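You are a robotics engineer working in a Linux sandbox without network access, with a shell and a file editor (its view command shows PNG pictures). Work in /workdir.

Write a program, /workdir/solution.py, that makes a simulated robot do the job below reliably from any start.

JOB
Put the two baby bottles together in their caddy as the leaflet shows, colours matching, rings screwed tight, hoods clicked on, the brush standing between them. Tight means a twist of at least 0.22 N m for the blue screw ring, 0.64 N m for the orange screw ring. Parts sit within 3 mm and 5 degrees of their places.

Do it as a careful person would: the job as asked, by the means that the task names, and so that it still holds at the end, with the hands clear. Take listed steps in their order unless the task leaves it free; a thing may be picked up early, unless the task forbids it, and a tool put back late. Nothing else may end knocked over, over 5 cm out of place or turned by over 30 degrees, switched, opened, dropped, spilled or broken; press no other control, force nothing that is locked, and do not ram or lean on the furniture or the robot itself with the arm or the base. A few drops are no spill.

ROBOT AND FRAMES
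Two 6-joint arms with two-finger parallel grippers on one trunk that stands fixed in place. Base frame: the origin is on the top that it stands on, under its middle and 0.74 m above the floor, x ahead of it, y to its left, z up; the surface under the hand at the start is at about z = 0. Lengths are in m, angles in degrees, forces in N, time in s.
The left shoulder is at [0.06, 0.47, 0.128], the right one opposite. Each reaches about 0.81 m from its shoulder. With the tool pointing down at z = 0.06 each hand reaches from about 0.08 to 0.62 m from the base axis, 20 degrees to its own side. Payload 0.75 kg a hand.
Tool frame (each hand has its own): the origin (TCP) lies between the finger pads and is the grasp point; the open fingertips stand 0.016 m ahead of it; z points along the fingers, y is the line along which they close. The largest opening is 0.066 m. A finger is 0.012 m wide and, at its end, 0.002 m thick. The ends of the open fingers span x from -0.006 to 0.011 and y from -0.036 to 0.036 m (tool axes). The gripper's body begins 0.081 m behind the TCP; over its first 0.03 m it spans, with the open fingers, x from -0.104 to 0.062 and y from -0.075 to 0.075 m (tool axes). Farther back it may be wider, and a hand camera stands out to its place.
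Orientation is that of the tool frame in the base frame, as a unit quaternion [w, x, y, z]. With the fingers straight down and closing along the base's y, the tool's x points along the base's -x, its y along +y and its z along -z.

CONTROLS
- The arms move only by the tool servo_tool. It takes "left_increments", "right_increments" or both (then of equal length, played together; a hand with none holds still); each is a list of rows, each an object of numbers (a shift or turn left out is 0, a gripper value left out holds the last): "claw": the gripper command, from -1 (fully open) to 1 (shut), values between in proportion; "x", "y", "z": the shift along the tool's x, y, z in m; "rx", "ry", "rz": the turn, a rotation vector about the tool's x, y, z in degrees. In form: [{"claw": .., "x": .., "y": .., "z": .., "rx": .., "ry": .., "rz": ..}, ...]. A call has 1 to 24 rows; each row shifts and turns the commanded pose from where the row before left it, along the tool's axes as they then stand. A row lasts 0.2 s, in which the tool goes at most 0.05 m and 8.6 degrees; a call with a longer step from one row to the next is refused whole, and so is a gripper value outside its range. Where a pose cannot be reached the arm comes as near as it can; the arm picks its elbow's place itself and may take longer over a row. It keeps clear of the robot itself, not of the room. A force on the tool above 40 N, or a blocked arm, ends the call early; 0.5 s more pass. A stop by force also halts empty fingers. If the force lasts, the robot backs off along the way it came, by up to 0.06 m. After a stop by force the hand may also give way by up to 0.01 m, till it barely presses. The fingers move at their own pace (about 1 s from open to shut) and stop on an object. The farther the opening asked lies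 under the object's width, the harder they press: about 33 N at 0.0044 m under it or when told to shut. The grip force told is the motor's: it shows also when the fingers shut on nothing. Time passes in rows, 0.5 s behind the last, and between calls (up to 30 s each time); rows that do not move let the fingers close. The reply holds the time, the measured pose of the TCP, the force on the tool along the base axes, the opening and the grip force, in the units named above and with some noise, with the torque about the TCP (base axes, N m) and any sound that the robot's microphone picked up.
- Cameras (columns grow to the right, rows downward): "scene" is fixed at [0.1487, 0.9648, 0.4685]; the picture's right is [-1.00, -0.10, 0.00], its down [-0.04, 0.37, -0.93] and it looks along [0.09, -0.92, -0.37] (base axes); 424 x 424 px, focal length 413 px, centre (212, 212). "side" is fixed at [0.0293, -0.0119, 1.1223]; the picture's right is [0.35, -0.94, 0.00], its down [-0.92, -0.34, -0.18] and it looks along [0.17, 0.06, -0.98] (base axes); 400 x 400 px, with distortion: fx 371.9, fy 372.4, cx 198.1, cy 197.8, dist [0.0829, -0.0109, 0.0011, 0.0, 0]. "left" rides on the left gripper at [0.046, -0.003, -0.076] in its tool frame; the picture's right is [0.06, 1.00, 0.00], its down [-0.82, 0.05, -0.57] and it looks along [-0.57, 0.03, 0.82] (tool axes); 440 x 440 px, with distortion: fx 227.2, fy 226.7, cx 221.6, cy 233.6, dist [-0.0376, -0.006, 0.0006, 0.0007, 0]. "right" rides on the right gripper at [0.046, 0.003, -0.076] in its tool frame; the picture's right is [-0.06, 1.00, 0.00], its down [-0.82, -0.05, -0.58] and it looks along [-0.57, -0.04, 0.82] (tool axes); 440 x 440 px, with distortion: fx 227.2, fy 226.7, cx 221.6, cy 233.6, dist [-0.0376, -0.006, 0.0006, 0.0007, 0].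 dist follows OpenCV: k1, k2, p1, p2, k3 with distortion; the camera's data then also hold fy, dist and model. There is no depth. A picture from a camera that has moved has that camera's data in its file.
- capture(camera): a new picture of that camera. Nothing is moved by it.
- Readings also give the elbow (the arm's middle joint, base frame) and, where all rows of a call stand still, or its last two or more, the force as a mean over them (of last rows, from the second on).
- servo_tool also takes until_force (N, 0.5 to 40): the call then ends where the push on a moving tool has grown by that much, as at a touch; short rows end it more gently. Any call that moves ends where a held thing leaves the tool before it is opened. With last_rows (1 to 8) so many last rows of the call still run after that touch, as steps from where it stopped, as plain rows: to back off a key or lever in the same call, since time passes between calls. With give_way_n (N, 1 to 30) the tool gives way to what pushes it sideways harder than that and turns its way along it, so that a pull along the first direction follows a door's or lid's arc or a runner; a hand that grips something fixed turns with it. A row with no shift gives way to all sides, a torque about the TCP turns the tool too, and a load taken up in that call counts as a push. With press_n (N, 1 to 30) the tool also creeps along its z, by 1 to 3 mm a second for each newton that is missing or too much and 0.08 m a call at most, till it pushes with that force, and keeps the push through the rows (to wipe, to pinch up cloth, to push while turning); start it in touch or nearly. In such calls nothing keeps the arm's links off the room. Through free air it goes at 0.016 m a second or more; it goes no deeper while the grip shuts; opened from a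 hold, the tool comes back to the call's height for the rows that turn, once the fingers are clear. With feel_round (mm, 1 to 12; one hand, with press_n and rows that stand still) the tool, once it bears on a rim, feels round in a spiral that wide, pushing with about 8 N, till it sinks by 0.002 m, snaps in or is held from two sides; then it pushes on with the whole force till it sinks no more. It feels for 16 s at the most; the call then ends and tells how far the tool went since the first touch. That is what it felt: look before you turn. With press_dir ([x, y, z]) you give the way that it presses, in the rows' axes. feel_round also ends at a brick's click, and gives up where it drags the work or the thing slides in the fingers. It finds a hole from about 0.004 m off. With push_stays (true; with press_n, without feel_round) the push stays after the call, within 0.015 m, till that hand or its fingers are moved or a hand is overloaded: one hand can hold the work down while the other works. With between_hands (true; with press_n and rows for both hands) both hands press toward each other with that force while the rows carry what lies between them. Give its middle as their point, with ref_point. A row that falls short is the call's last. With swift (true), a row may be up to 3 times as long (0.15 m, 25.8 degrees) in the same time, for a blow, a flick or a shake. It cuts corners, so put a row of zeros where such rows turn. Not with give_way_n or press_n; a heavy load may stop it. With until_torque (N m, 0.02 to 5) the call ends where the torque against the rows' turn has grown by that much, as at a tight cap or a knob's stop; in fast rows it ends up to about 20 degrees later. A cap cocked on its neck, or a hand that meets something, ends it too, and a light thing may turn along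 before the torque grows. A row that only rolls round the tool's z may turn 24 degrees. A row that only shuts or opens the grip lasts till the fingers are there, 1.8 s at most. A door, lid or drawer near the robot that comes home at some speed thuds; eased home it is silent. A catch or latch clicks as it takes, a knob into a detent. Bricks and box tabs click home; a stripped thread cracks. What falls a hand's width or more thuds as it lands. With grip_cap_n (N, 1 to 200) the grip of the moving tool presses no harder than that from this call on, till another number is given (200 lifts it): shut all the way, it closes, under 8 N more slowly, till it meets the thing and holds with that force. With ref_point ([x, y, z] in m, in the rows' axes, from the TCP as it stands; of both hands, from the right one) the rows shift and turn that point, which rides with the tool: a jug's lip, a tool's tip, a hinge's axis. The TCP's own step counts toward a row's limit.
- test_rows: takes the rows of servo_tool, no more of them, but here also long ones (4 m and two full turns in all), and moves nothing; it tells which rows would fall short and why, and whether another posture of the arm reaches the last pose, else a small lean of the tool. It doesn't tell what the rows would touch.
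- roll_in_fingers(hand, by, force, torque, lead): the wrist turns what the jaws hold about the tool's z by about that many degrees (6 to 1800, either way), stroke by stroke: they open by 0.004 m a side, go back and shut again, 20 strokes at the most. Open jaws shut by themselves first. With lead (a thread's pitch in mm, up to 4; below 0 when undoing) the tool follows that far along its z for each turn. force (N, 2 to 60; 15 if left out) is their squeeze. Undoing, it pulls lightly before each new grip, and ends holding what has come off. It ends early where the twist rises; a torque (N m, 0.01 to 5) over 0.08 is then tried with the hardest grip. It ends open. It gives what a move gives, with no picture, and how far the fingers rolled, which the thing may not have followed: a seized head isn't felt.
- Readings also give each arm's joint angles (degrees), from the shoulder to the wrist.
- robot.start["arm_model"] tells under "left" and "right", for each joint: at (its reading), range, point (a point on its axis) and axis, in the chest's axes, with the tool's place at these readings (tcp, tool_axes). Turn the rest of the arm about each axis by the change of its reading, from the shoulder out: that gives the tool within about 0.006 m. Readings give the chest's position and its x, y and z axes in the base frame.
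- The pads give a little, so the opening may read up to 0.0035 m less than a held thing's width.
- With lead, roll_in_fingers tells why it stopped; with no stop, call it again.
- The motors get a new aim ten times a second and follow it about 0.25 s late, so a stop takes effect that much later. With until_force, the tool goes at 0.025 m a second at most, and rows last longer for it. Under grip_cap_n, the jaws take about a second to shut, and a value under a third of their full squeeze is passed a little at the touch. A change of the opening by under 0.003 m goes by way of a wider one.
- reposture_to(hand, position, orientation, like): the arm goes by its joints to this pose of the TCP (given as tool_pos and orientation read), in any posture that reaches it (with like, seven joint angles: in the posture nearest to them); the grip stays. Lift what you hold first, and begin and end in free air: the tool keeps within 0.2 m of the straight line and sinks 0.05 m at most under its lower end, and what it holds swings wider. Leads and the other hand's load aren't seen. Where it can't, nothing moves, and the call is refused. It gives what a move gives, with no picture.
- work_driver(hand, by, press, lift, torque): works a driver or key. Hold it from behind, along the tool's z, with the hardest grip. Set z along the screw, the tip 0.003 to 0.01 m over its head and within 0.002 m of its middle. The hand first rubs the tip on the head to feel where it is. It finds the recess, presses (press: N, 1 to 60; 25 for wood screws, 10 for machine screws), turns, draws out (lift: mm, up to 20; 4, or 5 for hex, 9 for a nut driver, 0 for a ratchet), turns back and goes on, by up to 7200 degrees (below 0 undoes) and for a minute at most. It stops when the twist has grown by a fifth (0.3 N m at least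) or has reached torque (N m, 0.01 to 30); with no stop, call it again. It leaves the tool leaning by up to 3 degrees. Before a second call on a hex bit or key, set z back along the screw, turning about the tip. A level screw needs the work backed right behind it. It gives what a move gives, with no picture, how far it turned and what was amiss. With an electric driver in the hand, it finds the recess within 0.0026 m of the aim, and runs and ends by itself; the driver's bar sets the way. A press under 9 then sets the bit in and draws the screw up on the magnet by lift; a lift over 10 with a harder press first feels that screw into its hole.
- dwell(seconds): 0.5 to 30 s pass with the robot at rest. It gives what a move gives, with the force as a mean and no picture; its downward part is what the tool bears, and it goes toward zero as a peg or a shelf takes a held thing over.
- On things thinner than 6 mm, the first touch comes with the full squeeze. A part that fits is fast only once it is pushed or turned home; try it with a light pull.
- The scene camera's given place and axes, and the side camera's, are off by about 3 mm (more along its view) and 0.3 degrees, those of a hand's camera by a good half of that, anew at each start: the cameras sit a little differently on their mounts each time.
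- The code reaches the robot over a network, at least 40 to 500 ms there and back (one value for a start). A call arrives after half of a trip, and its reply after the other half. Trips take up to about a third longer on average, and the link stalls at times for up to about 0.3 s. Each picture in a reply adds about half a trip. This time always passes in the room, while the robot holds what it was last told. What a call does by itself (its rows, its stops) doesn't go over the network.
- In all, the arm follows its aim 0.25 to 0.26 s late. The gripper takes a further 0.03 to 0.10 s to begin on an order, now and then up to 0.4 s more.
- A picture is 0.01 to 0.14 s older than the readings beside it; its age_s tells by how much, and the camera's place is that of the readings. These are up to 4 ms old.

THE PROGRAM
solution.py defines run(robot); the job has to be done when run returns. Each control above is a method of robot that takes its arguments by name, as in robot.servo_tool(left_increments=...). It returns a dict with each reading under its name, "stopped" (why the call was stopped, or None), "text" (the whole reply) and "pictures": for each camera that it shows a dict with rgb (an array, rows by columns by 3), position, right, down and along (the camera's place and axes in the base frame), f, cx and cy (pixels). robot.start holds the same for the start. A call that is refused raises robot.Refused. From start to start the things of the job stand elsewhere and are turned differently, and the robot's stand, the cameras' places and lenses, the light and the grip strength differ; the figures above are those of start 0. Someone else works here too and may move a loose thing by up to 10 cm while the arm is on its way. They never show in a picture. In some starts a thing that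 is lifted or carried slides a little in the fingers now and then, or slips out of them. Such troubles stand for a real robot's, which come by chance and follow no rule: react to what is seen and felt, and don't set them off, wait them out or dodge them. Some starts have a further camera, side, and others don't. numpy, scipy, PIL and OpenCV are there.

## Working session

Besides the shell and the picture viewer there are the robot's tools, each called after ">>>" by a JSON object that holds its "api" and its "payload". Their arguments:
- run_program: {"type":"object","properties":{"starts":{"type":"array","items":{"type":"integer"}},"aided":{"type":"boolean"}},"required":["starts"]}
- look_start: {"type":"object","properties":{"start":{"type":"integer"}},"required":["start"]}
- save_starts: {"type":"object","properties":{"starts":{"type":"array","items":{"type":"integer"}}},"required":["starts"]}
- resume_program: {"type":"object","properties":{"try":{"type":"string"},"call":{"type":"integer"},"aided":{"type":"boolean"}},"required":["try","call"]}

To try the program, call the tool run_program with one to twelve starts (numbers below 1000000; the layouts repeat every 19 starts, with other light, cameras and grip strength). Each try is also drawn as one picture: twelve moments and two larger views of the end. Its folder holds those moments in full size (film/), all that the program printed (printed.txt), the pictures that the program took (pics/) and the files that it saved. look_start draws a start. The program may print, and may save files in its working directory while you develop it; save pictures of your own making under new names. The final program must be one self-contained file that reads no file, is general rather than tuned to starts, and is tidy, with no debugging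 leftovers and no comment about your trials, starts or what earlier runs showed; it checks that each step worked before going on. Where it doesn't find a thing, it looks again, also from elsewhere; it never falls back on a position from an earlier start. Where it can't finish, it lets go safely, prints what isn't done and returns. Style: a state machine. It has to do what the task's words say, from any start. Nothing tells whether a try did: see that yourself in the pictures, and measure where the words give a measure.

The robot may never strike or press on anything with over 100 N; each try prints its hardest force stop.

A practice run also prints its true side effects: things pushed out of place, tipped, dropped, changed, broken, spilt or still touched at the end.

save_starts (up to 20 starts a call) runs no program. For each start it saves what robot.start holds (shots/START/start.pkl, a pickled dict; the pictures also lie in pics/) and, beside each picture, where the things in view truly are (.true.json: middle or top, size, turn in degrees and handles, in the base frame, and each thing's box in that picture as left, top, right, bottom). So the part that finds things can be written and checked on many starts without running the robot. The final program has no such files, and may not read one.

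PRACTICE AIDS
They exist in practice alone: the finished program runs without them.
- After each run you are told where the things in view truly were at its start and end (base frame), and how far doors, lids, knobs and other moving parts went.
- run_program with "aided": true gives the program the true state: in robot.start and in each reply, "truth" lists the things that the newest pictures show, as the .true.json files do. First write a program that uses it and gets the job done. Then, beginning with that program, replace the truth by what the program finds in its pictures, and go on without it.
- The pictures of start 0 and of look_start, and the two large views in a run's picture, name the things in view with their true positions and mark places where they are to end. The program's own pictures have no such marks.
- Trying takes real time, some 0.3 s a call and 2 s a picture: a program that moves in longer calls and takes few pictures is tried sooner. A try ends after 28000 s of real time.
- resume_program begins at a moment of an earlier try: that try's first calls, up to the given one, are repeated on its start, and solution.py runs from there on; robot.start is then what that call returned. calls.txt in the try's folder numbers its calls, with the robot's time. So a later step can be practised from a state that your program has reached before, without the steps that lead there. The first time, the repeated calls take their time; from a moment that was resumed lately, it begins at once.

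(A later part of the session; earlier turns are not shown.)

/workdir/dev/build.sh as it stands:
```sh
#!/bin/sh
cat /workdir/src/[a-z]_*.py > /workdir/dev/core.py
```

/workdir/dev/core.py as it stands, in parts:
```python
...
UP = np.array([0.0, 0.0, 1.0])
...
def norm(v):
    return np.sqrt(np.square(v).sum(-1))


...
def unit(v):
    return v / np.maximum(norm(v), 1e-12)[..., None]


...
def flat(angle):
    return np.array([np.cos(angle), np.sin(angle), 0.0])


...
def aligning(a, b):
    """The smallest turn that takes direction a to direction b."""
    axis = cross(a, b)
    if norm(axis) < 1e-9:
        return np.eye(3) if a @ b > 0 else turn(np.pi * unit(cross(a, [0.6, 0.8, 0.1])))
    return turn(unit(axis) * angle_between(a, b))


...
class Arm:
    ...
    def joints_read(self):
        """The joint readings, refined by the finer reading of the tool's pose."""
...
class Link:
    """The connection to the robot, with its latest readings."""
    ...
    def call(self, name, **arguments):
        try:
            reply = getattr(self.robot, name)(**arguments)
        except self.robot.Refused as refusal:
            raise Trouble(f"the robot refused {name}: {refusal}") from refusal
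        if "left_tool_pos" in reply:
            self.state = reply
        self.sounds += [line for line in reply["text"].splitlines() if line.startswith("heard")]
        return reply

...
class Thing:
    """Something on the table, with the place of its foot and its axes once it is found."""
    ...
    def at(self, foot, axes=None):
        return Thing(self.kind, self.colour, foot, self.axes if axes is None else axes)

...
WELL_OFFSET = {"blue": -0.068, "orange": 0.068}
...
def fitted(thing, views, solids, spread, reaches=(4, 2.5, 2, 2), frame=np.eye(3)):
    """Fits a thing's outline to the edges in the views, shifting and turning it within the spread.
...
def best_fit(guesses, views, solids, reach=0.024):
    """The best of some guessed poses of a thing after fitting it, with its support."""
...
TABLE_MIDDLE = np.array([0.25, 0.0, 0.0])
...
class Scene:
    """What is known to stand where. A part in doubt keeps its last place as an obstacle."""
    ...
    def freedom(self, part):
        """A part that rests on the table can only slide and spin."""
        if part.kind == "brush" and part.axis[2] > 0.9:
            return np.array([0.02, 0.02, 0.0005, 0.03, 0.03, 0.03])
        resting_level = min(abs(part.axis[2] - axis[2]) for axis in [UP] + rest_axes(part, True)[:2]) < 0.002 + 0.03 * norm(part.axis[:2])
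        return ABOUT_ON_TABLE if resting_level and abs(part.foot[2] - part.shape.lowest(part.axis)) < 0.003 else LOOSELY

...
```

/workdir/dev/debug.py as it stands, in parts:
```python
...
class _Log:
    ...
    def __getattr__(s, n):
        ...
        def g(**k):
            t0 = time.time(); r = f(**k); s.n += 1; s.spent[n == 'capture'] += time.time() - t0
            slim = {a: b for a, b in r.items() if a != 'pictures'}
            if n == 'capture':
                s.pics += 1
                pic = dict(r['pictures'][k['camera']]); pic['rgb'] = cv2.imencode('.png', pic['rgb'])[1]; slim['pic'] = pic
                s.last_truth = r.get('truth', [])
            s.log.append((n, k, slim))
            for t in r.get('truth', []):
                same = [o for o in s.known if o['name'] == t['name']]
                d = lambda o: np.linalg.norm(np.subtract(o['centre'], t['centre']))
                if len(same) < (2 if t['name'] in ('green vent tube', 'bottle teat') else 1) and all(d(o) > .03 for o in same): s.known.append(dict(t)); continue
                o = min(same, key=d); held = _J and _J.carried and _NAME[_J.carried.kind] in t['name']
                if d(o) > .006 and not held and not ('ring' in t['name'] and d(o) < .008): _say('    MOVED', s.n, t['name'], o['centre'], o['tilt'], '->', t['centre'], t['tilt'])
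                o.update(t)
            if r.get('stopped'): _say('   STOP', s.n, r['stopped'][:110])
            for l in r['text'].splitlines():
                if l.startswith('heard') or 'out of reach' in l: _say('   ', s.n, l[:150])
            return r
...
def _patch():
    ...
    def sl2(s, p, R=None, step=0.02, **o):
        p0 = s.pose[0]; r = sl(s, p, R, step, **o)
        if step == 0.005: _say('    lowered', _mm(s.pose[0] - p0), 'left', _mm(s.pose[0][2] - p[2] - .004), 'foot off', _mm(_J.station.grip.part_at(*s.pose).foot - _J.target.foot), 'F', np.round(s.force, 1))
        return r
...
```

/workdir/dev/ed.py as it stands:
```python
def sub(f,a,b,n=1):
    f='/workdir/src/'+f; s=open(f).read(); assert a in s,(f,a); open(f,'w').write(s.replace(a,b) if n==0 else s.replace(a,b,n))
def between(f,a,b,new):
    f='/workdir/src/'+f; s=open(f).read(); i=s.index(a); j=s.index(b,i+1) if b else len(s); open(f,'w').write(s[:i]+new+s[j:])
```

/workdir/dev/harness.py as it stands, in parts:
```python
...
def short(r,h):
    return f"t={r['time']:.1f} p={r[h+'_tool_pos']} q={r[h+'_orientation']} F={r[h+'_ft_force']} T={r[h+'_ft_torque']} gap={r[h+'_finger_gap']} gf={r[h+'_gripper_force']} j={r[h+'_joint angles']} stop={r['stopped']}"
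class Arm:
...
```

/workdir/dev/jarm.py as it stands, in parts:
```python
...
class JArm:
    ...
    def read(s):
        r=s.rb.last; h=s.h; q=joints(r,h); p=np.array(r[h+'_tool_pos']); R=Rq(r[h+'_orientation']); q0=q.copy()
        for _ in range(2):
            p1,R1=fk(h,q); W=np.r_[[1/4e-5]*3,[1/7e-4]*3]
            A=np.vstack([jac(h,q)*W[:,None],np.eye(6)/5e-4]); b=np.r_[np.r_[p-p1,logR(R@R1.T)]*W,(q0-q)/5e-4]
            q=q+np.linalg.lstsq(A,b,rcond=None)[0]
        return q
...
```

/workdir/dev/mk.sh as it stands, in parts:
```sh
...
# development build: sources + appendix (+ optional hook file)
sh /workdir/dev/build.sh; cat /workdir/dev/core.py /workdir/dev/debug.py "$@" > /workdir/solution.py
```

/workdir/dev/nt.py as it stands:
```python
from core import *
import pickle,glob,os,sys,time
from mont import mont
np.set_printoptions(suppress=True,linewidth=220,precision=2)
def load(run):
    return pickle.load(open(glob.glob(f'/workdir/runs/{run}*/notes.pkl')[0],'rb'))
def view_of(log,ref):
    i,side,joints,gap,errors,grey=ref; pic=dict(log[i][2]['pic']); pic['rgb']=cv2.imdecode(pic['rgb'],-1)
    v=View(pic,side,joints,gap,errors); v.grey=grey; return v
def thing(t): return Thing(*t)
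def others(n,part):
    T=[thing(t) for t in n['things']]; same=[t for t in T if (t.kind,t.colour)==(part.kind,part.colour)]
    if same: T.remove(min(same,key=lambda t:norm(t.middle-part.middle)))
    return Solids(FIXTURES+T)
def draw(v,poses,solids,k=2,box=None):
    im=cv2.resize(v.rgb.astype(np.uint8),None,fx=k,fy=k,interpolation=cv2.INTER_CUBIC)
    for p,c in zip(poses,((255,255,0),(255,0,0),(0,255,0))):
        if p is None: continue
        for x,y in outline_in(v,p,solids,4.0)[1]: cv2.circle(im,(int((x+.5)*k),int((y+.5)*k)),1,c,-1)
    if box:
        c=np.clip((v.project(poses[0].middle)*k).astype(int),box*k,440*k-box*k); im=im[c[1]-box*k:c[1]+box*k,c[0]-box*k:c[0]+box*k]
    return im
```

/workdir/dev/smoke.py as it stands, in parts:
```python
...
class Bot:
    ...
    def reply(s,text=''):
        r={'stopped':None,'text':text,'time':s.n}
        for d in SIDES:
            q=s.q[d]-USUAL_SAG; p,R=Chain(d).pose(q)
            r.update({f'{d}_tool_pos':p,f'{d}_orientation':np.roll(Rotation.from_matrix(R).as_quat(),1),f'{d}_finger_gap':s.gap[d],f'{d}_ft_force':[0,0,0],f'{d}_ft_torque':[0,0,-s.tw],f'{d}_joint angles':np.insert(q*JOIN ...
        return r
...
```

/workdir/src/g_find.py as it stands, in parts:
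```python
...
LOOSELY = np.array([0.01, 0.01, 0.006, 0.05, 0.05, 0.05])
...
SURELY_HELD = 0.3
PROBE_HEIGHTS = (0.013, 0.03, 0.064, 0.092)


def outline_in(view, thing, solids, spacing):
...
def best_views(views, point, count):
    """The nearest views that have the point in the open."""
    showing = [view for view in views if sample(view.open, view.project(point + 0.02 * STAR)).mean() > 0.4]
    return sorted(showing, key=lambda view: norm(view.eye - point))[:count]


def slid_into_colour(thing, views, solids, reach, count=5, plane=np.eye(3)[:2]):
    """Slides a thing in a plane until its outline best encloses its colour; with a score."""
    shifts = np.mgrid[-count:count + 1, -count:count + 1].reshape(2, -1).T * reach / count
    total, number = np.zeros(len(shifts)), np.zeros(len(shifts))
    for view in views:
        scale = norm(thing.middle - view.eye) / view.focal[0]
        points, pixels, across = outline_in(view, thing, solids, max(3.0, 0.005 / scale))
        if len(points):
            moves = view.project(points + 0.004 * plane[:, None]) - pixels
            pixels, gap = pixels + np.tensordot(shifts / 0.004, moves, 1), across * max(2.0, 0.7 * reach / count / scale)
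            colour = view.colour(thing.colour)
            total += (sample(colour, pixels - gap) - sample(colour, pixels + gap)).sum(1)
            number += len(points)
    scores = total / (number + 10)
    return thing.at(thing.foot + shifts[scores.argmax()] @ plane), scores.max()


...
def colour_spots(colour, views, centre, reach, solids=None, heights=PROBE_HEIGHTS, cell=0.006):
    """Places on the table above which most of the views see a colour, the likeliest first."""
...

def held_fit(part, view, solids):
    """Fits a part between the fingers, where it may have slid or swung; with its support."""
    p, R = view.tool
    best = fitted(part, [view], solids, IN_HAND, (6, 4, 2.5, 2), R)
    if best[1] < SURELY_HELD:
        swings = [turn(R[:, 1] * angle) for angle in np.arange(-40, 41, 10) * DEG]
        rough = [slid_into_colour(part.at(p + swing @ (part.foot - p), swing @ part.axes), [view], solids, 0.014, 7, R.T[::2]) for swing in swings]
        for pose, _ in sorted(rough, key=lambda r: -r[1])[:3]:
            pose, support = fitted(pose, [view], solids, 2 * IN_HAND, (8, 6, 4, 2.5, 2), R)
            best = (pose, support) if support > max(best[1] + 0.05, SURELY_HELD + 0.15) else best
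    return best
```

```bash
cd /workdir/runs; for k in 5 6 7 8 9 10 11; do echo "== $k"; grep -E "plan |lowered|seated off" 029_start$k/out.txt | sed -e 's/^ *//' -e 's/cost.*//' -e 's/foot off/fo/' | tr '\n' ' ' | sed 's/plan /\n/g' | cut -c1-260; echo; done
```

```text
== 5

blue bottle left tilt 0  lowered [-0.3, 0.2, -28.8] left 0.5 fo [-0.6, 0.4, 0.5] F [ 1.7 -4.9  3. ] seated off [-1.1, -0.1, 0.0] err [-0.5, -0.0, 0.0] tilt 0.0/0 
orange bottle right tilt 0  lowered [0.4, 0.5, -28.4] left 1.7 fo [0.5, 0.2, 1.7] F [-0.5 -0.2  1.1] seated off [0.7, -0.1, 0.0] err [0.5, 0.4, 0.0] tilt 0.0/0 
green tube left tilt 10  lowered [0.0, -1.2, -13.9] left 0.2 fo [0.3, -1.8, 0.2] F [0.1 0.1 6.1] seated off [0.1, 0.3, 0.0] err [-0.3, 0.2, -0.5] tilt 0.0/0 
green tube right tilt 0  lowered [0.2, 0.7, -12.1] left 1.6 fo [0.2, 1.5, 1.6] F [-0.5 -1.  11.9] seated off [0.0, 1.0, 0.0] err [0.6, 0.2, -0.5] tilt 0.0/0 
cream teat left tilt -10  lowered [0.3, -1.1, -6.7] left 0.6 fo [0.3, -0.8, 0.6] F [ 1.3 -1.1  9.8] seated off [0.5, -0.7, 0.0] err [-1.0, 0.6, 0.0] tilt 0.0/0 
cream teat right tilt 0  lowered [0.8, 0.7, -8.1] left 2.0 fo [0.6, 0.7, 2.0] F [-0.3 -1.3 11.7] seated off [0.7, 0.1, 0.0] err [0.2, 0.2, 0.0] tilt 0.0/0 
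blue ring left tilt -10  lowered [-0.2, -0.5, -24.8] left -0.1 fo [0.2, -0.7, -0.1] F [0.5 0.3 5.3] seated off [0.3, -0.7, 0.0] err [-0.4, -0.1, 0.0] tilt 0.0/0 

== 6

blue bottle left tilt 0  
blue bottle left tilt 0  lowered [0.3, -0.2, -27.9] left 1.0 fo [0.9, -0.6, 1.0] F [-0.7  0.  11.5] seated off [0.1, 0.8, 0.0] err [0.0, -0.3, 0.0] tilt 0.0/0 
orange bottle right tilt 0  lowered [-0.1, 0.4, -28.6] left 1.9 fo [0.8, 1.1, 1.9] F [ 0.5 -0.3  0. ] seated off [-0.5, -0.2, 0.0] err [-0.3, -0.7, 0.0] tilt 0.0/0 
green tube right tilt -165  
green tube left tilt -165  lowered [0.4, -0.8, -11.8] left -2.6 fo [0.4, -0.6, 1.4] F [ 0.1 -0.3  1.7] 
green tube left tilt -105  
green tube left tilt -105  
green tube left tilt -105  
green tube left tilt -105  
green tube left tilt -105  lowered [1.0, -0.2, -11.1] left -3.3 fo [0.7, -0.9, 2.3] F [0.4 0.1 1.2] 
green tube left tilt -75  lowered [1.0, -1.9, -11.8] left 0.7 fo [0.7, -2.8, 0.8] F [-0.1  1.3  5.7] seated off [-0.1, -1.4, 0.0] err [0.1, -0.7, -0.5] tilt 0.0/0 
green tube right tilt 0  lowered [-0.3, 0.9, -12.0] left 1.2 fo [-0.2, 1.4, 1.2] F [-0.5  0.1 12. ] seated off [-0.6, 0.6, 0.0] err [0.1, -0.3, -0.5] tilt 0.0/0 
cream teat left tilt -10  lowered [0.3, -1.4, -9.4] left 1.3 fo [0.2, -1.8, 1.3] F [ 0.9 -0.5 10.9] seated off [0.2, -0.8, 0.0] err [0.1, -0.6, 0.0] tilt 0.0/0 
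cream teat right tilt 0  lowered [1.3, 2.0, -9.6] left 1.6 fo [1.3, 1.3, 1.6] F [0.5 0.6 8.5] seated off [-0.4, 0.9, 0.0] err [-0.2, 0.5, 0.0] tilt 0.0/0 
blue ring left tilt 0  lowered [1.5, -0.4, -24.0] left 1.6 fo [1.9, -1.1, 1.5] F [-1.1  0.4 -2.5] seated off [-1.0, 1.7, 0.0] err [0.1, -0.7, 0.0] tilt 0.0/0 

== 7

blue bottle left tilt 0  lowered [0.4, -0.4, -29.1] left 1.1 fo [1.0, -1.3, 1.0] F [ 0.3  1.  11.4] seated off [0.6, -0.5, 0.0] err [0.2, 0.2, 0.0] tilt 0.0/0 
orange bottle right tilt 0  lowered [0.4, 0.8, -30.0] left 0.8 fo [0.6, 2.0, 0.8] F [ 0.1 -1.9 11.1] seated off [0.9, -0.3, 0.0] err [0.7, -0.3, 0.0] tilt 0.0/0 
green tube left tilt 0  lowered [0.9, -0.5, -11.4] left 0.8 fo [1.7, -0.5, 0.8] F [-0.3  0.8 11.8] seated off [0.2, 0.2, 0.0] err [0.4, 0.6, -0.5] tilt 0.0/0 
green tube left tilt -60  lowered [0.8, -1.2, -11.4] left 0.9 fo [1.1, -2.4, 1.0] F [-0.   0.4  4.2] seated off [-1.0, -0.5, 0.0] err [0.8, 0.1, -0.5] tilt 0.0/0 
cream teat left tilt 0  lowered [1.8, -1.7, -10.5] left 1.5 fo [1.7, -1.6, 1.5] F [0.2 0.5 8.6] seated off [0.3, -1.4, 0.0] err [0.5, 0.0, 0.0] tilt 0.0/0 
cream teat right tilt 0  lowered [0.5, 1.5, -9.4] left 1.0 fo [1.0, 1.9, 1.0] F [0.8 0.5 9.4] seated off [0.8, -0.1, 0.0] err [0.4, -0.0, 0.0] tilt 0.0/0 
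blue ring left tilt 0  lowered [-0.2, 0.3, -25.5] left 0.4 fo [-0.0, 0.3, 0.3] F [0.3 0.2 8.1] seated off [-0.6, 2.1, 0.0] err [-0.0, 0.3, 0.0] tilt 0.0/0 

== 8

blue bottle left tilt 0  lowered [0.7, -0.1, -30.3] left -0.0 fo [1.2, -0.9, -0.0] F [-0.4 -0.4  7.7] seated off [0.5, -0.8, 0.0] err [-1.7, -0.5, 0.0] tilt 0.0/0 
orange bottle right tilt 0  lowered [0.4, 0.0, -28.7] left 1.4 fo [0.5, 0.9, 1.4] F [-0.1 -1.3 12.4] seated off [0.3, -1.3, 0.0] err [0.5, -0.2, 0.0] tilt 0.0/0 
green tube left tilt 0  lowered [1.6, -2.6, -10.8] left 0.8 fo [1.6, -2.8, 0.8] F [ 1.2 -1.6 10.4] seated off [-0.2, 0.4, 0.0] err [-0.9, -0.1, -0.5] tilt 0.0/0 
green tube left tilt 30  lowered [0.2, -0.8, -10.7] left 0.6 fo [0.8, -2.0, 0.6] F [-0.3 -0.3  6. ] seated off [0.1, 0.5, 0.0] err [-0.5, 0.4, -0.5] tilt 0.0/0 
cream teat left tilt 0  lowered [0.7, -1.3, -6.5] left 0.6 fo [0.3, -1.5, 0.6] F [ 0.8 -1.4  8.9] seated off [0.7, 0.2, 0.0] err [-1.3, 0.1, 0.0] tilt 0.0/0 
cream teat right tilt 0  lowered [0.4, 0.8, -9.4] left 1.5 fo [0.7, -0.3, 1.5] F [-0.2  0.3  9.6] seated off [-0.1, -1.2, 0.0] err [-0.3, -0.2, 0.0] tilt 0.0/0 
blue ring left tilt 0  lowered [-0.9, 1.1, -25.6] left -0.1 fo [-0.8, -0.1, -0.0] F [-0.2 -1.  10.6] seated off [-0.3, -0.9, 0.0] err [-1.5, 0.2, 0.0] tilt 0.0/0 

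== 9

blue bottle left tilt 0  lowered [0.3, -0.4, -28.5] left 0.6 fo [-0.0, -0.5, 0.6] F [0.  0.6 9.1] seated off [-0.2, 0.7, 0.0] err [-0.7, 0.2, 0.0] tilt 0.0/0 
orange bottle right tilt 0  lowered [0.2, 0.4, -28.3] left 1.3 fo [1.2, 1.5, 1.3] F [-0.1 -0.4 10.7] seated off [0.5, 0.4, 0.0] err [1.1, -0.3, 0.0] tilt 0.0/0 
green tube left tilt 0  lowered [-0.1, -0.6, -13.1] left 0.5 fo [-0.3, -1.2, 0.5] F [ 0.6 -1.4  9.3] seated off [-0.7, -0.4, 0.0] err [-0.5, -0.1, -0.5] tilt 0.0/0 
green tube right tilt 0  
green tube right tilt -60  lowered [1.1, 2.3, -11.8] left 0.9 fo [1.0, 2.6, 0.9] F [ 0.2 -0.1  4.6] seated off [-0.1, 0.5, 0.0] err [-0.0, 0.3, -0.5] tilt 0.0/0 
cream teat left tilt 0  lowered [0.8, -1.0, -10.2] left 1.0 fo [0.7, -1.0, 1.1] F [ 0.7  0.7 11.4] seated off [1.1, -0.7, 0.0] err [-0.5, 0.1, 0.0] tilt 0.0/0 
cream teat right tilt 0  lowered [1.3, 0.9, -8.1] left 1.9 fo [1.4, 1.5, 1.9] F [ 0.3  1.  11. ] seated off [1.1, 0.7, 0.0] err [0.9, 0.8, 0.0] tilt 0.0/0 
blue ring left tilt 0  lowered [0.3, -1.0, -25.5] left -0.2 fo [-0.0, -0.7, -0.2] F [ 0.3 -0.5  8.8] seated off [-0.8, 1.0, 0.0] err [-0.2, 0.5, 0.0] tilt 0.0/0 

== 10

blue bottle left tilt 0  lowered [0.1, -0.3, -27.5] left 0.8 fo [0.4, 0.1, 0.8] F [-0.6  0.7  7.4] seated off [0.1, -0.1, 0.0] err [0.7, 0.0, 0.0] tilt 0.0/0 
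orange bottle right tilt 0  lowered [0.5, -0.2, -28.7] left 1.0 fo [0.6, -0.0, 1.0] F [-1.  -0.4 11.4] seated off [-0.6, -0.0, 0.0] err [0.0, -0.4, 0.0] tilt 0.0/0 
green tube right tilt 10  lowered [-0.5, 1.2, -10.5] left 0.6 fo [-0.6, 1.2, 0.6] F [-0.2  0.6  4.4] seated off [-0.2, 0.8, 0.0] err [0.1, 0.3, -0.5] tilt 0.0/0 
green tube right tilt 0  lowered [0.3, 0.0, -11.9] left 1.1 fo [0.7, 0.2, 1.1] F [-0.5 -0.  11.8] seated off [0.0, -0.5, 0.0] err [0.2, -0.1, -0.5] tilt 0.0/0 
cream teat left tilt 0  lowered [0.3, -1.0, -10.0] left 1.4 fo [0.4, -1.8, 1.4] F [ 0.4 -0.5  9.2] seated off [-0.1, -0.6, 0.0] err [0.5, -0.1, 0.0] tilt 0.0/0 
cream teat right tilt 0  lowered [-0.1, 1.5, -9.7] left 1.3 fo [-0.6, 1.4, 1.2] F [-1.4  0.2 12. ] seated off [-1.1, 0.4, 0.0] err [-0.1, 0.2, 0.0] tilt 0.0/0 
blue ring left tilt 0  lowered [0.3, -0.5, -25.6] left 1.0 fo [-0.0, -0.3, 0.9] F [ 0.5 -0.9  8.2] seated off [-0.5, 0.2, 0.0] err [-0.3, -0.2, 0.0] tilt 0.0/0 

== 11

blue bottle left tilt 0  lowered [0.4, -0.7, -31.7] left 0.9 fo [0.5, -1.9, 0.9] F [ 0.2 -0.2 10.7] seated off [0.5, -0.2, 0.0] err [0.8, 0.5, 0.0] tilt 0.0/0 
orange bottle right tilt 0  lowered [-0.1, 0.6, -28.7] left 1.2 fo [-0.2, 1.4, 1.2] F [-0.4 -0.4  9.3] seated off [0.6, 0.7, 0.0] err [-1.4, 0.2, 0.0] tilt 0.0/0 
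green tube right tilt 10  lowered [1.1, 1.1, -9.5] left 0.5 fo [1.0, 1.6, 0.5] F [0.9 2.4 6.6] seated off [0.8, 1.0, 0.0] err [0.6, 0.2, -0.5] tilt 0.0/0 
green tube right tilt 0  lowered [1.0, 0.4, -11.9] left 1.0 fo [0.9, 0.6, 1.0] F [ 0.3 -0.2  6.6] seated off [0.0, -0.7, 0.0] err [-0.1, 0.6, -0.5] tilt 0.0/0 
cream teat left tilt 0  lowered [0.9, -2.1, -11.4] left 1.1 fo [1.4, -2.2, 1.1] F [ 0.4 -0.1  7.2] seated off [-0.5, -1.5, 0.0] err [0.1, 0.2, 0.0] tilt 0.0/0 
cream teat right tilt 0  lowered [1.4, 2.1, -8.7] left 1.3 fo [1.3, 2.5, 1.3] F [ 1.1  1.1 11. ] seated off [0.9, 0.8, 0.0] err [-0.6, 0.2, 0.0] tilt 0.0/0 
blue ring left tilt 0  lowered [-0.4, -0.2, -24.5] left 0.7 fo [-0.2, -0.2, 0.7] F [ 0.8 -0.8  8.6] seated off [-0.8, 1.2, 0.0] err [0.1, 0.7, 0.0] tilt 0.0/0 
```

```bash
cd /workdir/dev; python3 - <<'E'
s=open('debug.py').read()
i=s.index("            for t in r.get('truth', []):\n                same"); j=s.index("            if r.get('stopped')")
s=s[:i]+s[j:]
open('debug.py','w').write(s)
E
cat > hist.py <<'E'
"""true motions of things that were not in the hand: python3 hist.py run..."""
import pickle,glob,sys,numpy as np
for run in sys.argv[1:]:
  for f in sorted(glob.glob(f'/workdir/runs/{run}*/notes.pkl')):
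    log,_=pickle.load(open(f,'rb')); print('==',f.split('/')[-2]); last={}; out=[]; tool={}; pic=0
    for i,(n,k,r) in enumerate(log):
        pic+=n=='capture'
        if 'left_tool_pos' in r: tool={s:(np.array(r[s+'_tool_pos']),r[s+'_finger_gap'],r[s+'_gripper_force']) for s in('left','right')}
        if n!='capture': continue
        for name in {t['name'] for t in r.get('truth',[])}:
            now=[t for t in r['truth'] if t['name']==name]; old=last.setdefault(name,[]); cap=2 if name in('green vent tube','bottle teat') else 1
            d=lambda a,b:np.linalg.norm(np.subtract(a['centre'],b['centre']))+abs(a['tilt']-b['tilt'])*3e-4
            now.sort(key=lambda t:min([d(t,o) for o in old],default=0)); free=list(old)
            for t in now:
                o=min(free,key=lambda o:d(t,o),default=None)
                if o is None or (len(old)<cap and d(t,o)>.03): old.append(dict(t)); continue
                free=[x for x in free if x is not o]
                held=any(np.linalg.norm(p-t['centre'])<.09 and F>5 for p,g,F in tool.values())
                if d(t,o)>.005 and not held and not o.get('held') and not('ring' in name and d(t,o)<.008): out.append(f"  call {i+1} pic {pic} {name} {o['centre']} {o['tilt']} -> {t['centre']} {t['tilt']}")
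                o.update(t); o['held']=held
    print('\n'.join(out[:8]))
E
python3 hist.py 029 | cut -c1-130 | head -50; cd ../runs; for k in 5 6 7 8 9 10 11; do echo "== $k"; grep -E "TROUBLE|heard|END" 029_start$k/out.txt | grep -v "cannot hold\|_CAP" | cut -c1-110 | head -5; grep -E "held pic" 029_start$k/out.txt | awk '{print $5}' | tr '\n' ' '; echo; done
```

```text
== 029_start10

== 029_start11

== 029_start4
  call 56 pic 19 blue feeding bottle [0.299, 0.198, 0.059] 0 -> [0.299, 0.123, 0.089] 0
== 029_start5

== 029_start6

== 029_start7

== 029_start8

== 029_start9
  call 126 pic 36 green vent tube [0.119, -0.273, 0.038] 0 -> [0.125, -0.157, 0.014] 75
== 5
END calls 333 pics 58 real 1185 cpu 54 moves/pics [993.  94.]
0.62 0.61 0.60 0.59 0.77 0.81 0.67 0.62 0.68 0.70 0.78 0.74 0.80 0.80 
== 6
  TROUBLE left arm: stopped in row 6 (left hand): the held thing left the tool
  TROUBLE the green tube is not between the fingers
END calls 418 pics 94 real 1562 cpu 264 moves/pics [1092.  160.]
0.63 0.61 0.56 0.45 0.58 0.64 0.55 0.55 0.68 0.66 0.76 0.81 0.75 0.76 0.59 0.62 0.82 0.72 
== 7
END calls 342 pics 58 real 1260 cpu 51 moves/pics [1080.   89.]
0.51 0.52 0.58 0.65 0.80 0.79 0.73 0.82 0.67 0.65 0.67 0.60 0.43 0.72 
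== 8
END calls 310 pics 57 real 953 cpu 47 moves/pics [793.  89.]
0.62 0.43 0.63 0.57 0.76 0.86 0.62 0.65 0.68 0.67 0.75 0.75 0.73 0.73 
== 9
  TROUBLE the green tube is not between the fingers
END calls 338 pics 68 real 1311 cpu 66 moves/pics [1069.  123.]
0.47 0.42 0.61 0.52 0.82 0.84 0.78 0.80 0.70 0.70 0.84 0.79 0.70 0.50 
== 10
END calls 312 pics 58 real 987 cpu 47 moves/pics [802.  93.]
0.63 0.46 0.62 0.58 0.68 0.75 0.86 0.85 0.63 0.67 0.58 0.49 0.82 0.71 
== 11
END calls 306 pics 58 real 1118 cpu 46 moves/pics [922. 106.]
0.47 0.48 0.53 0.57 0.65 0.76 0.87 0.88 0.68 0.64 0.73 0.66 0.82 0.71 
```

```bash
cd /workdir/runs; grep -v MOVED 029_start6/out.txt | awk '/plan green tube right tilt -165/{f=1} f{print; n++} n>46{exit}' | cut -c1-135; echo; grep -v MOVED 029_start9/out.txt | awk '/plan green tube right tilt 0/{f=1} f{print; n++} n>10{exit}' | cut -c1-135
```

```text
  plan green tube right tilt -165 cost 0.8 RELAY [399.0, 6.9, 37.2]
approach  [call 119 pic 38 t=244 real 425] ('tube', 'blue')
    confirm pic 39 sup 0.63 shift [-0.5, 0.5, 0.9] err [-0.4, -0.2, 0.0] tilt 179.3/180
grasp  [call 122 pic 39 t=281 real 461] ('tube', 'blue')
    confirm pic 40 sup 0.13 shift [0.8, 1.1, -0.5] err [0.4, 0.8, -0.4] tilt 179.4/180
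  TROUBLE the green tube is not between the fingers
recover  [call 128 pic 40 t=291 real 473] ('tube', 'blue')
choose  [call 130 pic 40 t=294 real 476] 
search  [call 130 pic 40 t=294 real 476] ('tube', 'blue')
    caddy 864/978 [0.1, -0.1] 0.03
choose  [call 147 pic 48 t=330 real 528] 
  plan green tube left tilt -165 cost 0.9 RELAY [399.3, 7.5, 37.1]
approach  [call 147 pic 48 t=330 real 561] ('tube', 'blue')
    confirm pic 49 sup 0.60 shift [-0.6, 0.1, 1.1] err [-0.2, -0.1, 0.2] tilt 179.3/180
grasp  [call 151 pic 49 t=372 real 596] ('tube', 'blue')
    confirm pic 50 sup 0.41 shift [-0.2, 0.1, 0.0] err [-0.4, -0.1, 0.2] tilt 179.0/180
    gap 0.0074 foot in tool [-7.2, 0.0, -27.4]
carry  [call 160 pic 50 t=385 real 611] ('tube', 'blue')
put_down  [call 162 pic 50 t=394 real 622] ('tube', 'blue')
    held pic 51 sup 0.58 shift [-1.0, 0.6, 0.2] swing -0.6 gap 0.0074 err [0.6, -1.4, 0.9] tilt 179.6/179
    held pic 52 sup 0.64 shift [0.2, 0.5, -0.3] swing -0.2 gap 0.0074 err [0.7, -1.5, 1.7] tilt 179.9/178
    lowered [0.4, -0.8, -11.8] left -2.6 foot off [0.4, -0.6, 1.4] F [ 0.1 -0.3  1.7]
check_rest  [call 169 pic 52 t=403 real 636] ('tube', 'blue')
    confirm pic 54 sup 0.73 shift [0.1, -0.6, 0.6] err [0.3, -0.2, 0.1] tilt 179.6/180
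choose  [call 174 pic 54 t=411 real 646] 
  plan green tube left tilt -105 cost 2.0 RELAY [360.1, 134.4, 38.1]
approach  [call 174 pic 54 t=411 real 679] ('tube', 'blue')
    confirm pic 55 sup 0.82 shift [-11.9, 6.7, 0.2] err [-11.7, 6.5, 0.3] tilt 179.8/180
choose  [call 180 pic 55 t=451 real 717] 
  plan green tube left tilt -105 cost 1.8 RELAY [348.2, 141.2, 38.3]
approach  [call 180 pic 55 t=451 real 742] ('tube', 'blue')
    confirm pic 56 sup 0.59 shift [7.6, -4.5, -0.2] err [-4.1, 2.0, 0.1] tilt 179.6/180
choose  [call 183 pic 56 t=481 real 765] 
  plan green tube left tilt -105 cost 1.8 RELAY [355.8, 136.6, 38.1]
approach  [call 183 pic 56 t=481 real 795] ('tube', 'blue')
    confirm pic 57 sup 0.80 shift [-7.4, 3.5, -0.1] err [-11.5, 5.5, 0.0] tilt 179.6/180
choose  [call 186 pic 57 t=514 real 821] 
  plan green tube left tilt -105 cost 1.8 RELAY [348.3, 140.1, 38.0]
approach  [call 186 pic 57 t=514 real 844] ('tube', 'blue')
    confirm pic 58 sup 0.60 shift [7.5, -3.7, -0.1] err [-4.1, 1.7, -0.1] tilt 179.4/180
choose  [call 189 pic 58 t=541 real 865] 
  plan green tube left tilt -105 cost 1.8 RELAY [355.8, 136.4, 37.9]
approach  [call 189 pic 58 t=541 real 889] ('tube', 'blue')
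    confirm pic 59 sup 0.59 shift [-0.2, 0.2, 0.0] err [-4.3, 2.0, -0.1] tilt 179.2/180
grasp  [call 192 pic 59 t=568 real 913] ('tube', 'blue')
    confirm pic 60 sup 0.52 shift [3.2, -1.8, 0.3] err [-1.0, 0.2, 0.2] tilt 179.2/180
    gap 0.0074 foot in tool [-12.7, -0.0, 5.6]

  plan green tube right tilt 0 cost 0.6 seat [122.2, -273.2, 38.6]
approach  [call 117 pic 34 t=254 real 443] ('tube', 'orange')
    confirm pic 35 sup 0.81 shift [-0.3, 0.3, 0.4] err [2.1, -0.9, 1.0] tilt 0.3/0
grasp  [call 121 pic 35 t=264 real 457] ('tube', 'orange')
    confirm pic 36 sup 0.00
  TROUBLE the green tube is not between the fingers
recover  [call 126 pic 36 t=273 real 468] ('tube', 'orange')
choose  [call 128 pic 36 t=277 real 472] 
search  [call 128 pic 36 t=277 real 472] ('tube', 'orange')
    caddy 1178/1366 [0.0, 0.0] 0.07
choose  [call 145 pic 44 t=310 real 528] 
```

```bash
cd /workdir/dev; sh build.sh; export OMP_NUM_THREADS=1 OPENBLAS_NUM_THREADS=1; cat > t34.py <<'E'
from nt import *
NAME = {'bottle': 'feeding', 'tube': 'tube', 'teat': 'bottle teat', 'ring': 'ring', 'hood': 'hood', 'brush': 'brush'}
def truth_of(n,part):
    c=[t for t in n['truth'] if NAME[part.kind] in t['name'] and (part.colour not in WELL_OFFSET or part.colour in t['name'])]
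    if not c: return None
    g=n['gauge']; C=[np.array(t['centre'])-g[0]+g[2] for t in c]; return min(C,key=lambda c:norm(c-part.middle))
if __name__=='__main__':
  sc=Scene(); R=[]
  for run in ['029_start%d'%k for k in (5,6,7,8,9,10,11)]+['027_start1']:
    log,notes=load(run)
    for n in notes:
        if n['kind']!='confirm': continue
        part=thing(n['part']); V=[view_of(log,r) for r in n['views']]; so=others(n,part); c=truth_of(n,part)
        if c is None: continue
        fr=sc.freedom(part); far=best_fit([(part,fr)],V,so,.012); near=fitted(part,V,so,np.minimum(fr,[.0015]*3+[1]*3))
        e=lambda p:norm(p.middle-c)*1000 if p else 99
        R.append((e(part),e(near[0]),e(far[0]),near[1],far[1]))
        if max(R[-1][1:3])>2.5 or min(R[-1][3:])<.35: print(run,part,'look %.2f'%V[0].axes[2,2],np.array(R[-1]))
  R=np.array(R); print(len(R),np.median(R,0),np.percentile(R,90,0))
E
python3 t34.py | cut -c1-120 | tail -40
```

```text
029_start5 cream teat look -0.90 [2.22 2.55 2.54 0.82 0.82]
029_start5 blue ring look -0.91 [2.83 3.03 3.02 0.81 0.81]
029_start6 green tube look -0.63 [0.46 0.85 1.03 0.19 0.13]
029_start6 green tube look 0.34 [ 0.36  1.77 13.35  0.5   0.82]
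029_start6 green tube look 0.35 [13.35 14.33  4.53  0.66  0.59]
029_start6 green tube look 0.35 [ 4.53  9.79 12.75  0.75  0.8 ]
029_start6 green tube look 0.35 [12.75 13.7   4.42  0.69  0.6 ]
029_start6 green tube look 0.35 [4.42 4.43 4.68 0.6  0.59]
029_start6 green tube look 0.35 [4.68 9.03 1.08 0.4  0.52]
029_start7 green tube look -0.56 [0.72 2.46 2.63 0.65 0.65]
029_start7 green tube look -0.55 [3.07 3.44 2.02 0.15 0.55]
029_start8 green tube look -0.82 [2.67 3.05 3.05 0.87 0.87]
029_start8 green tube look -0.82 [3.05 2.92 2.92 0.9  0.9 ]
029_start8 green tube look -0.42 [2.26 2.6  2.67 0.83 0.83]
029_start8 cream teat look -0.81 [2.08 2.8  2.81 0.82 0.82]
029_start8 cream teat look -0.82 [2.81 2.6  2.59 0.85 0.85]
029_start8 cream teat look -0.82 [2.91 3.17 3.17 0.78 0.78]
029_start8 cream teat look -0.82 [3.17 3.12 3.12 0.8  0.79]
029_start8 blue ring look -0.82 [2.14 2.63 2.69 0.71 0.64]
029_start8 blue ring look -0.82 [2.69 2.58 2.6  0.77 0.79]
029_start9 green tube look -0.81 [119.6 119.6  99.    0.    0. ]
029_start9 blue ring look -0.82 [2.24 2.46 2.55 0.63 0.62]
029_start11 orange bottle look -0.82 [2.67 2.68 2.68 0.8  0.8 ]
029_start11 orange bottle look -0.82 [2.68 2.66 2.66 0.75 0.75]
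029_start11 cream teat look -0.82 [1.95 2.67 2.68 0.81 0.81]
029_start11 cream teat look -0.82 [3.08 3.15 3.15 0.82 0.82]
029_start11 cream teat look -0.82 [3.15 2.97 2.97 0.79 0.79]
027_start1 green tube look -0.34 [2.07 2.74 2.83 0.84 0.83]
027_start1 cream teat look -0.81 [1.28 2.65 2.64 0.81 0.82]
027_start1 blue hood look -0.82 [2.19 2.52 2.53 0.9  0.9 ]
027_start1 purple brush look -0.91 [ 1.43  1.46 99.    0.    0.  ]
027_start1 purple brush look -0.82 [1.63 2.31 3.45 0.31 0.27]
027_start1 purple brush look -0.82 [1.83 2.6  4.43 0.27 0.23]
027_start1 purple brush look -0.81 [1.65 2.46 3.9  0.31 0.3 ]
138 [1.73 1.73 1.75 0.77 0.78] [2.83 2.84 3.03 0.85 0.85]
```

```bash
cd /workdir/dev; export OMP_NUM_THREADS=1 OPENBLAS_NUM_THREADS=1; sed -i 's/near=fitted(part,V,so,np.minimum(fr,\[.0015\]\*3+\[1\]\*3))/near=fitted(part,V,so,np.r_[[.0015]*3,fr[3:]],(8,6,4,2.5,2,2))/; s/if max(R\[-1\]\[1:3\])>2.5 or/if abs(R[-1][1]-R[-1][2])>.7 or abs(R[-1][3]-R[-1][4])>.1 or/' t34.py; python3 t34.py | cut -c1-120 | tail -30; cat > t35.py <<'E'
from t34 import *
log,notes=load('029_start6'); N=[n for n in notes if n['kind']=='confirm']; ims=[]
for n in N:
    if n['views'][0][0] in (127,179) or len(n['views'])==1 and view_of(log,n['views'][0]).axes[2,2]>0 and len(ims)<3:
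        v=view_of(log,n['views'][0]); part=thing(n['part']); ims.append(draw(v,[part,thing(n['fit'])],others(n,part),1)); print(v.eye,part.middle)
cv2.imwrite('/workdir/v/a.png',np.hstack(ims)[...,::-1])
E
python3 t35.py
```

```text
029_start6 green tube look -0.63 [0.46 1.   1.03 0.19 0.13]
029_start6 green tube look 0.34 [ 0.36  1.97 13.35  0.53  0.82]
029_start6 green tube look 0.35 [13.35 14.33  4.53  0.65  0.59]
029_start6 green tube look 0.35 [ 4.53 10.03 12.75  0.76  0.8 ]
029_start6 green tube look 0.35 [12.75 13.86  4.42  0.7   0.6 ]
029_start9 green tube look -0.81 [119.6 119.6  99.    0.    0. ]
027_start1 purple brush look -0.91 [ 1.43  1.44 99.    0.    0.  ]
027_start1 purple brush look -0.82 [1.63 2.15 3.45 0.27 0.27]
027_start1 purple brush look -0.82 [1.83 2.67 4.43 0.31 0.23]
027_start1 purple brush look -0.81 [1.65 2.46 3.9  0.31 0.3 ]
138 [1.73 1.77 1.75 0.78 0.78] [2.83 2.88 3.03 0.85 0.85]
[ 0.35 -0.03  0.11] [0.4  0.01 0.04]
[0.28 0.18 0.08] [0.36 0.13 0.04]
[0.26 0.19 0.07] [0.35 0.14 0.04]
```

View /workdir/v/a.png

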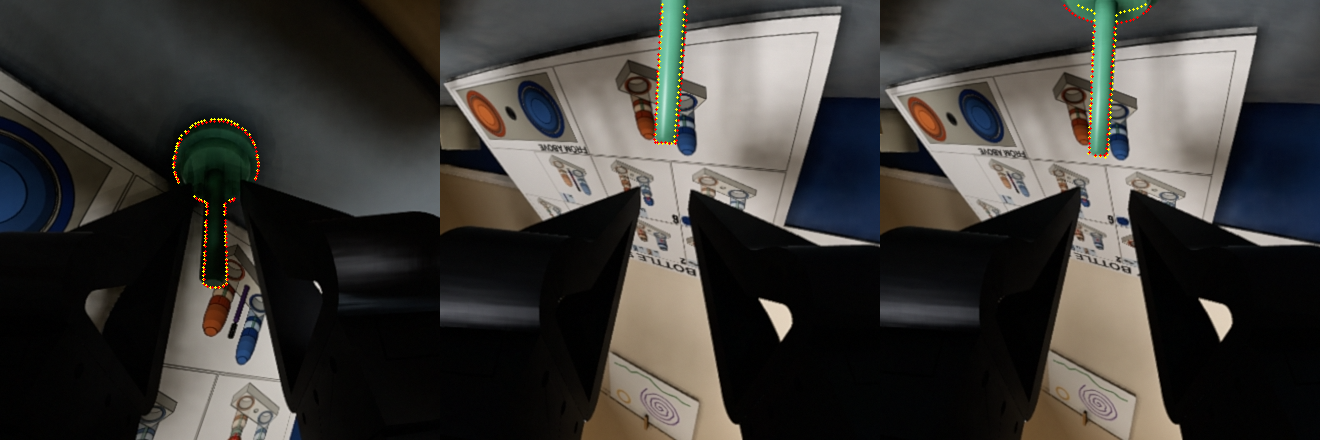

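```bash
cd /workdir/dev; export OMP_NUM_THREADS=1 OPENBLAS_NUM_THREADS=1; python3 - <<'E'
from ed import *
sub('g_find.py','''def slid_into_colour(thing, views, solids, reach, count=5, plane=np.eye(3)[:2]):
    """Slides a thing in a plane until its outline best encloses its colour; with a score."""
    shifts = np.mgrid[-count:count + 1, -count:count + 1].reshape(2, -1).T * reach / count
''','''def slid_into_colour(thing, views, solids, reach, count=5, directions=np.eye(3)[:2]):
    """Slides a thing along some directions until its outline best encloses its colour; with a score."""
    shifts = np.mgrid[(slice(-count, count + 1),) * len(directions)].reshape(len(directions), -1).T * reach / count
''')
sub('g_find.py','0.004 * plane[:, None]','0.004 * directions[:, None]')
sub('g_find.py','shifts[scores.argmax()] @ plane','shifts[scores.argmax()] @ directions')
sub('g_find.py','''def held_fit(''','''def askew_fit(part, spot, views, solids):
    """Fits a part near a spot that may lean or lie on other things in any way; with its support."""
    views = best_views(views, spot, 8)

    def tried(middle, axes, reach, count):
        poses = [part.at(middle - axis * part.shape.height / 2, aligning(UP, axis)) for axis in axes]
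        return sorted((slid_into_colour(pose, views[:4], solids, reach, count, np.eye(3)) for pose in poses), key=lambda r: -r[1])
    best = None, 0.0
    for pose, score in tried(spot, ALL_WAYS, 0.032, 4)[:4]:
        for step in (0.2, 0.1, 0.05) * int(score > 0.1):
            nearby = [pose.axis] + [unit(pose.axis + step * pose.axes @ flat(a)) for a in np.arange(6) * np.pi / 3]
            pose, score = tried(pose.middle, nearby, 0.06 * step, 3)[0]
        best = max(best, fitted(pose, views, solids, LOOSELY), key=lambda fit: fit[1])
    return best


def held_fit(''')
sub('g_find.py','''PROBE_HEIGHTS = (0.013, 0.03, 0.064, 0.092)
''','''PROBE_HEIGHTS = (0.013, 0.03, 0.064, 0.092)
ALL_WAYS = [np.sqrt(1 - z * z) * flat(2.4 * i) + z * UP for i, z in enumerate(np.linspace(1, -1, 80))]
''')
E
sh build.sh; cat > t36.py <<'E'
from nt import *
log,notes=load('029_start4'); n=notes[-1]; errs=n['views'][0][4]; 
caps=[i for i,l in enumerate(log) if l[0]=='capture']; print(len(caps),[ (r[1]) for m in notes for r in m['views']])
class F: start=None
def views(idx,err,grey):
    out=[]; F.start=log[0][2]; k=Link(F)
    for i,(nm,a,r) in enumerate(log):
        if 'left_tool_pos' in r: k.state=r
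        if i in idx: s=a['camera']; out.append(view_of(log,(i,s,k.arms[s].joints_read(),k.arms[s].gap,err,grey)))
    return out
V=views(caps[20:28],errs,n['views'][0][5]); print([v.side for v in V])
part=Thing('bottle','blue'); so=others(n,thing(n['part']))
t=time.time(); S=colour_spots('blue',V,TABLE_MIDDLE,.6,so,np.arange(.013,.2,.025)); print(time.time()-t)
for s in S[:6]:
    t=time.time(); p,sup=askew_fit(part,s,V,so); print(s*1000,p and p.middle*1000,p and p.axis,'%.2f %.1fs'%(sup,time.time()-t))
E
python3 t36.py
```

```text
84 ['left', 'left', 'left', 'left']
['left', 'left', 'left', 'left', 'left', 'left', 'left', 'left']
0.8435001373291016
[542.   6.  63.] [589.4  -11.73  13.48] [ 0.82 -0.35 -0.45] 0.52 3.0s
[296. 126.  38.] [296.43 122.94  89.22] [ 0. -0.  1.] 0.53 4.0s
[278. 354.  38.] [272.02 338.27  -9.75] [-0.28  0.04  0.96] 0.28 3.0s
[698. 432.  38.] [740.04 432.46  35.68] [-0.4   0.89  0.23] 0.35 1.5s
[404. 258.  63.] [395.69 274.27  41.52] [-0.37  0.52  0.77] 0.26 2.6s
[260. 348.  63.] [289.05 352.49  42.14] [0.57 0.31 0.76] 0.29 1.7s
```

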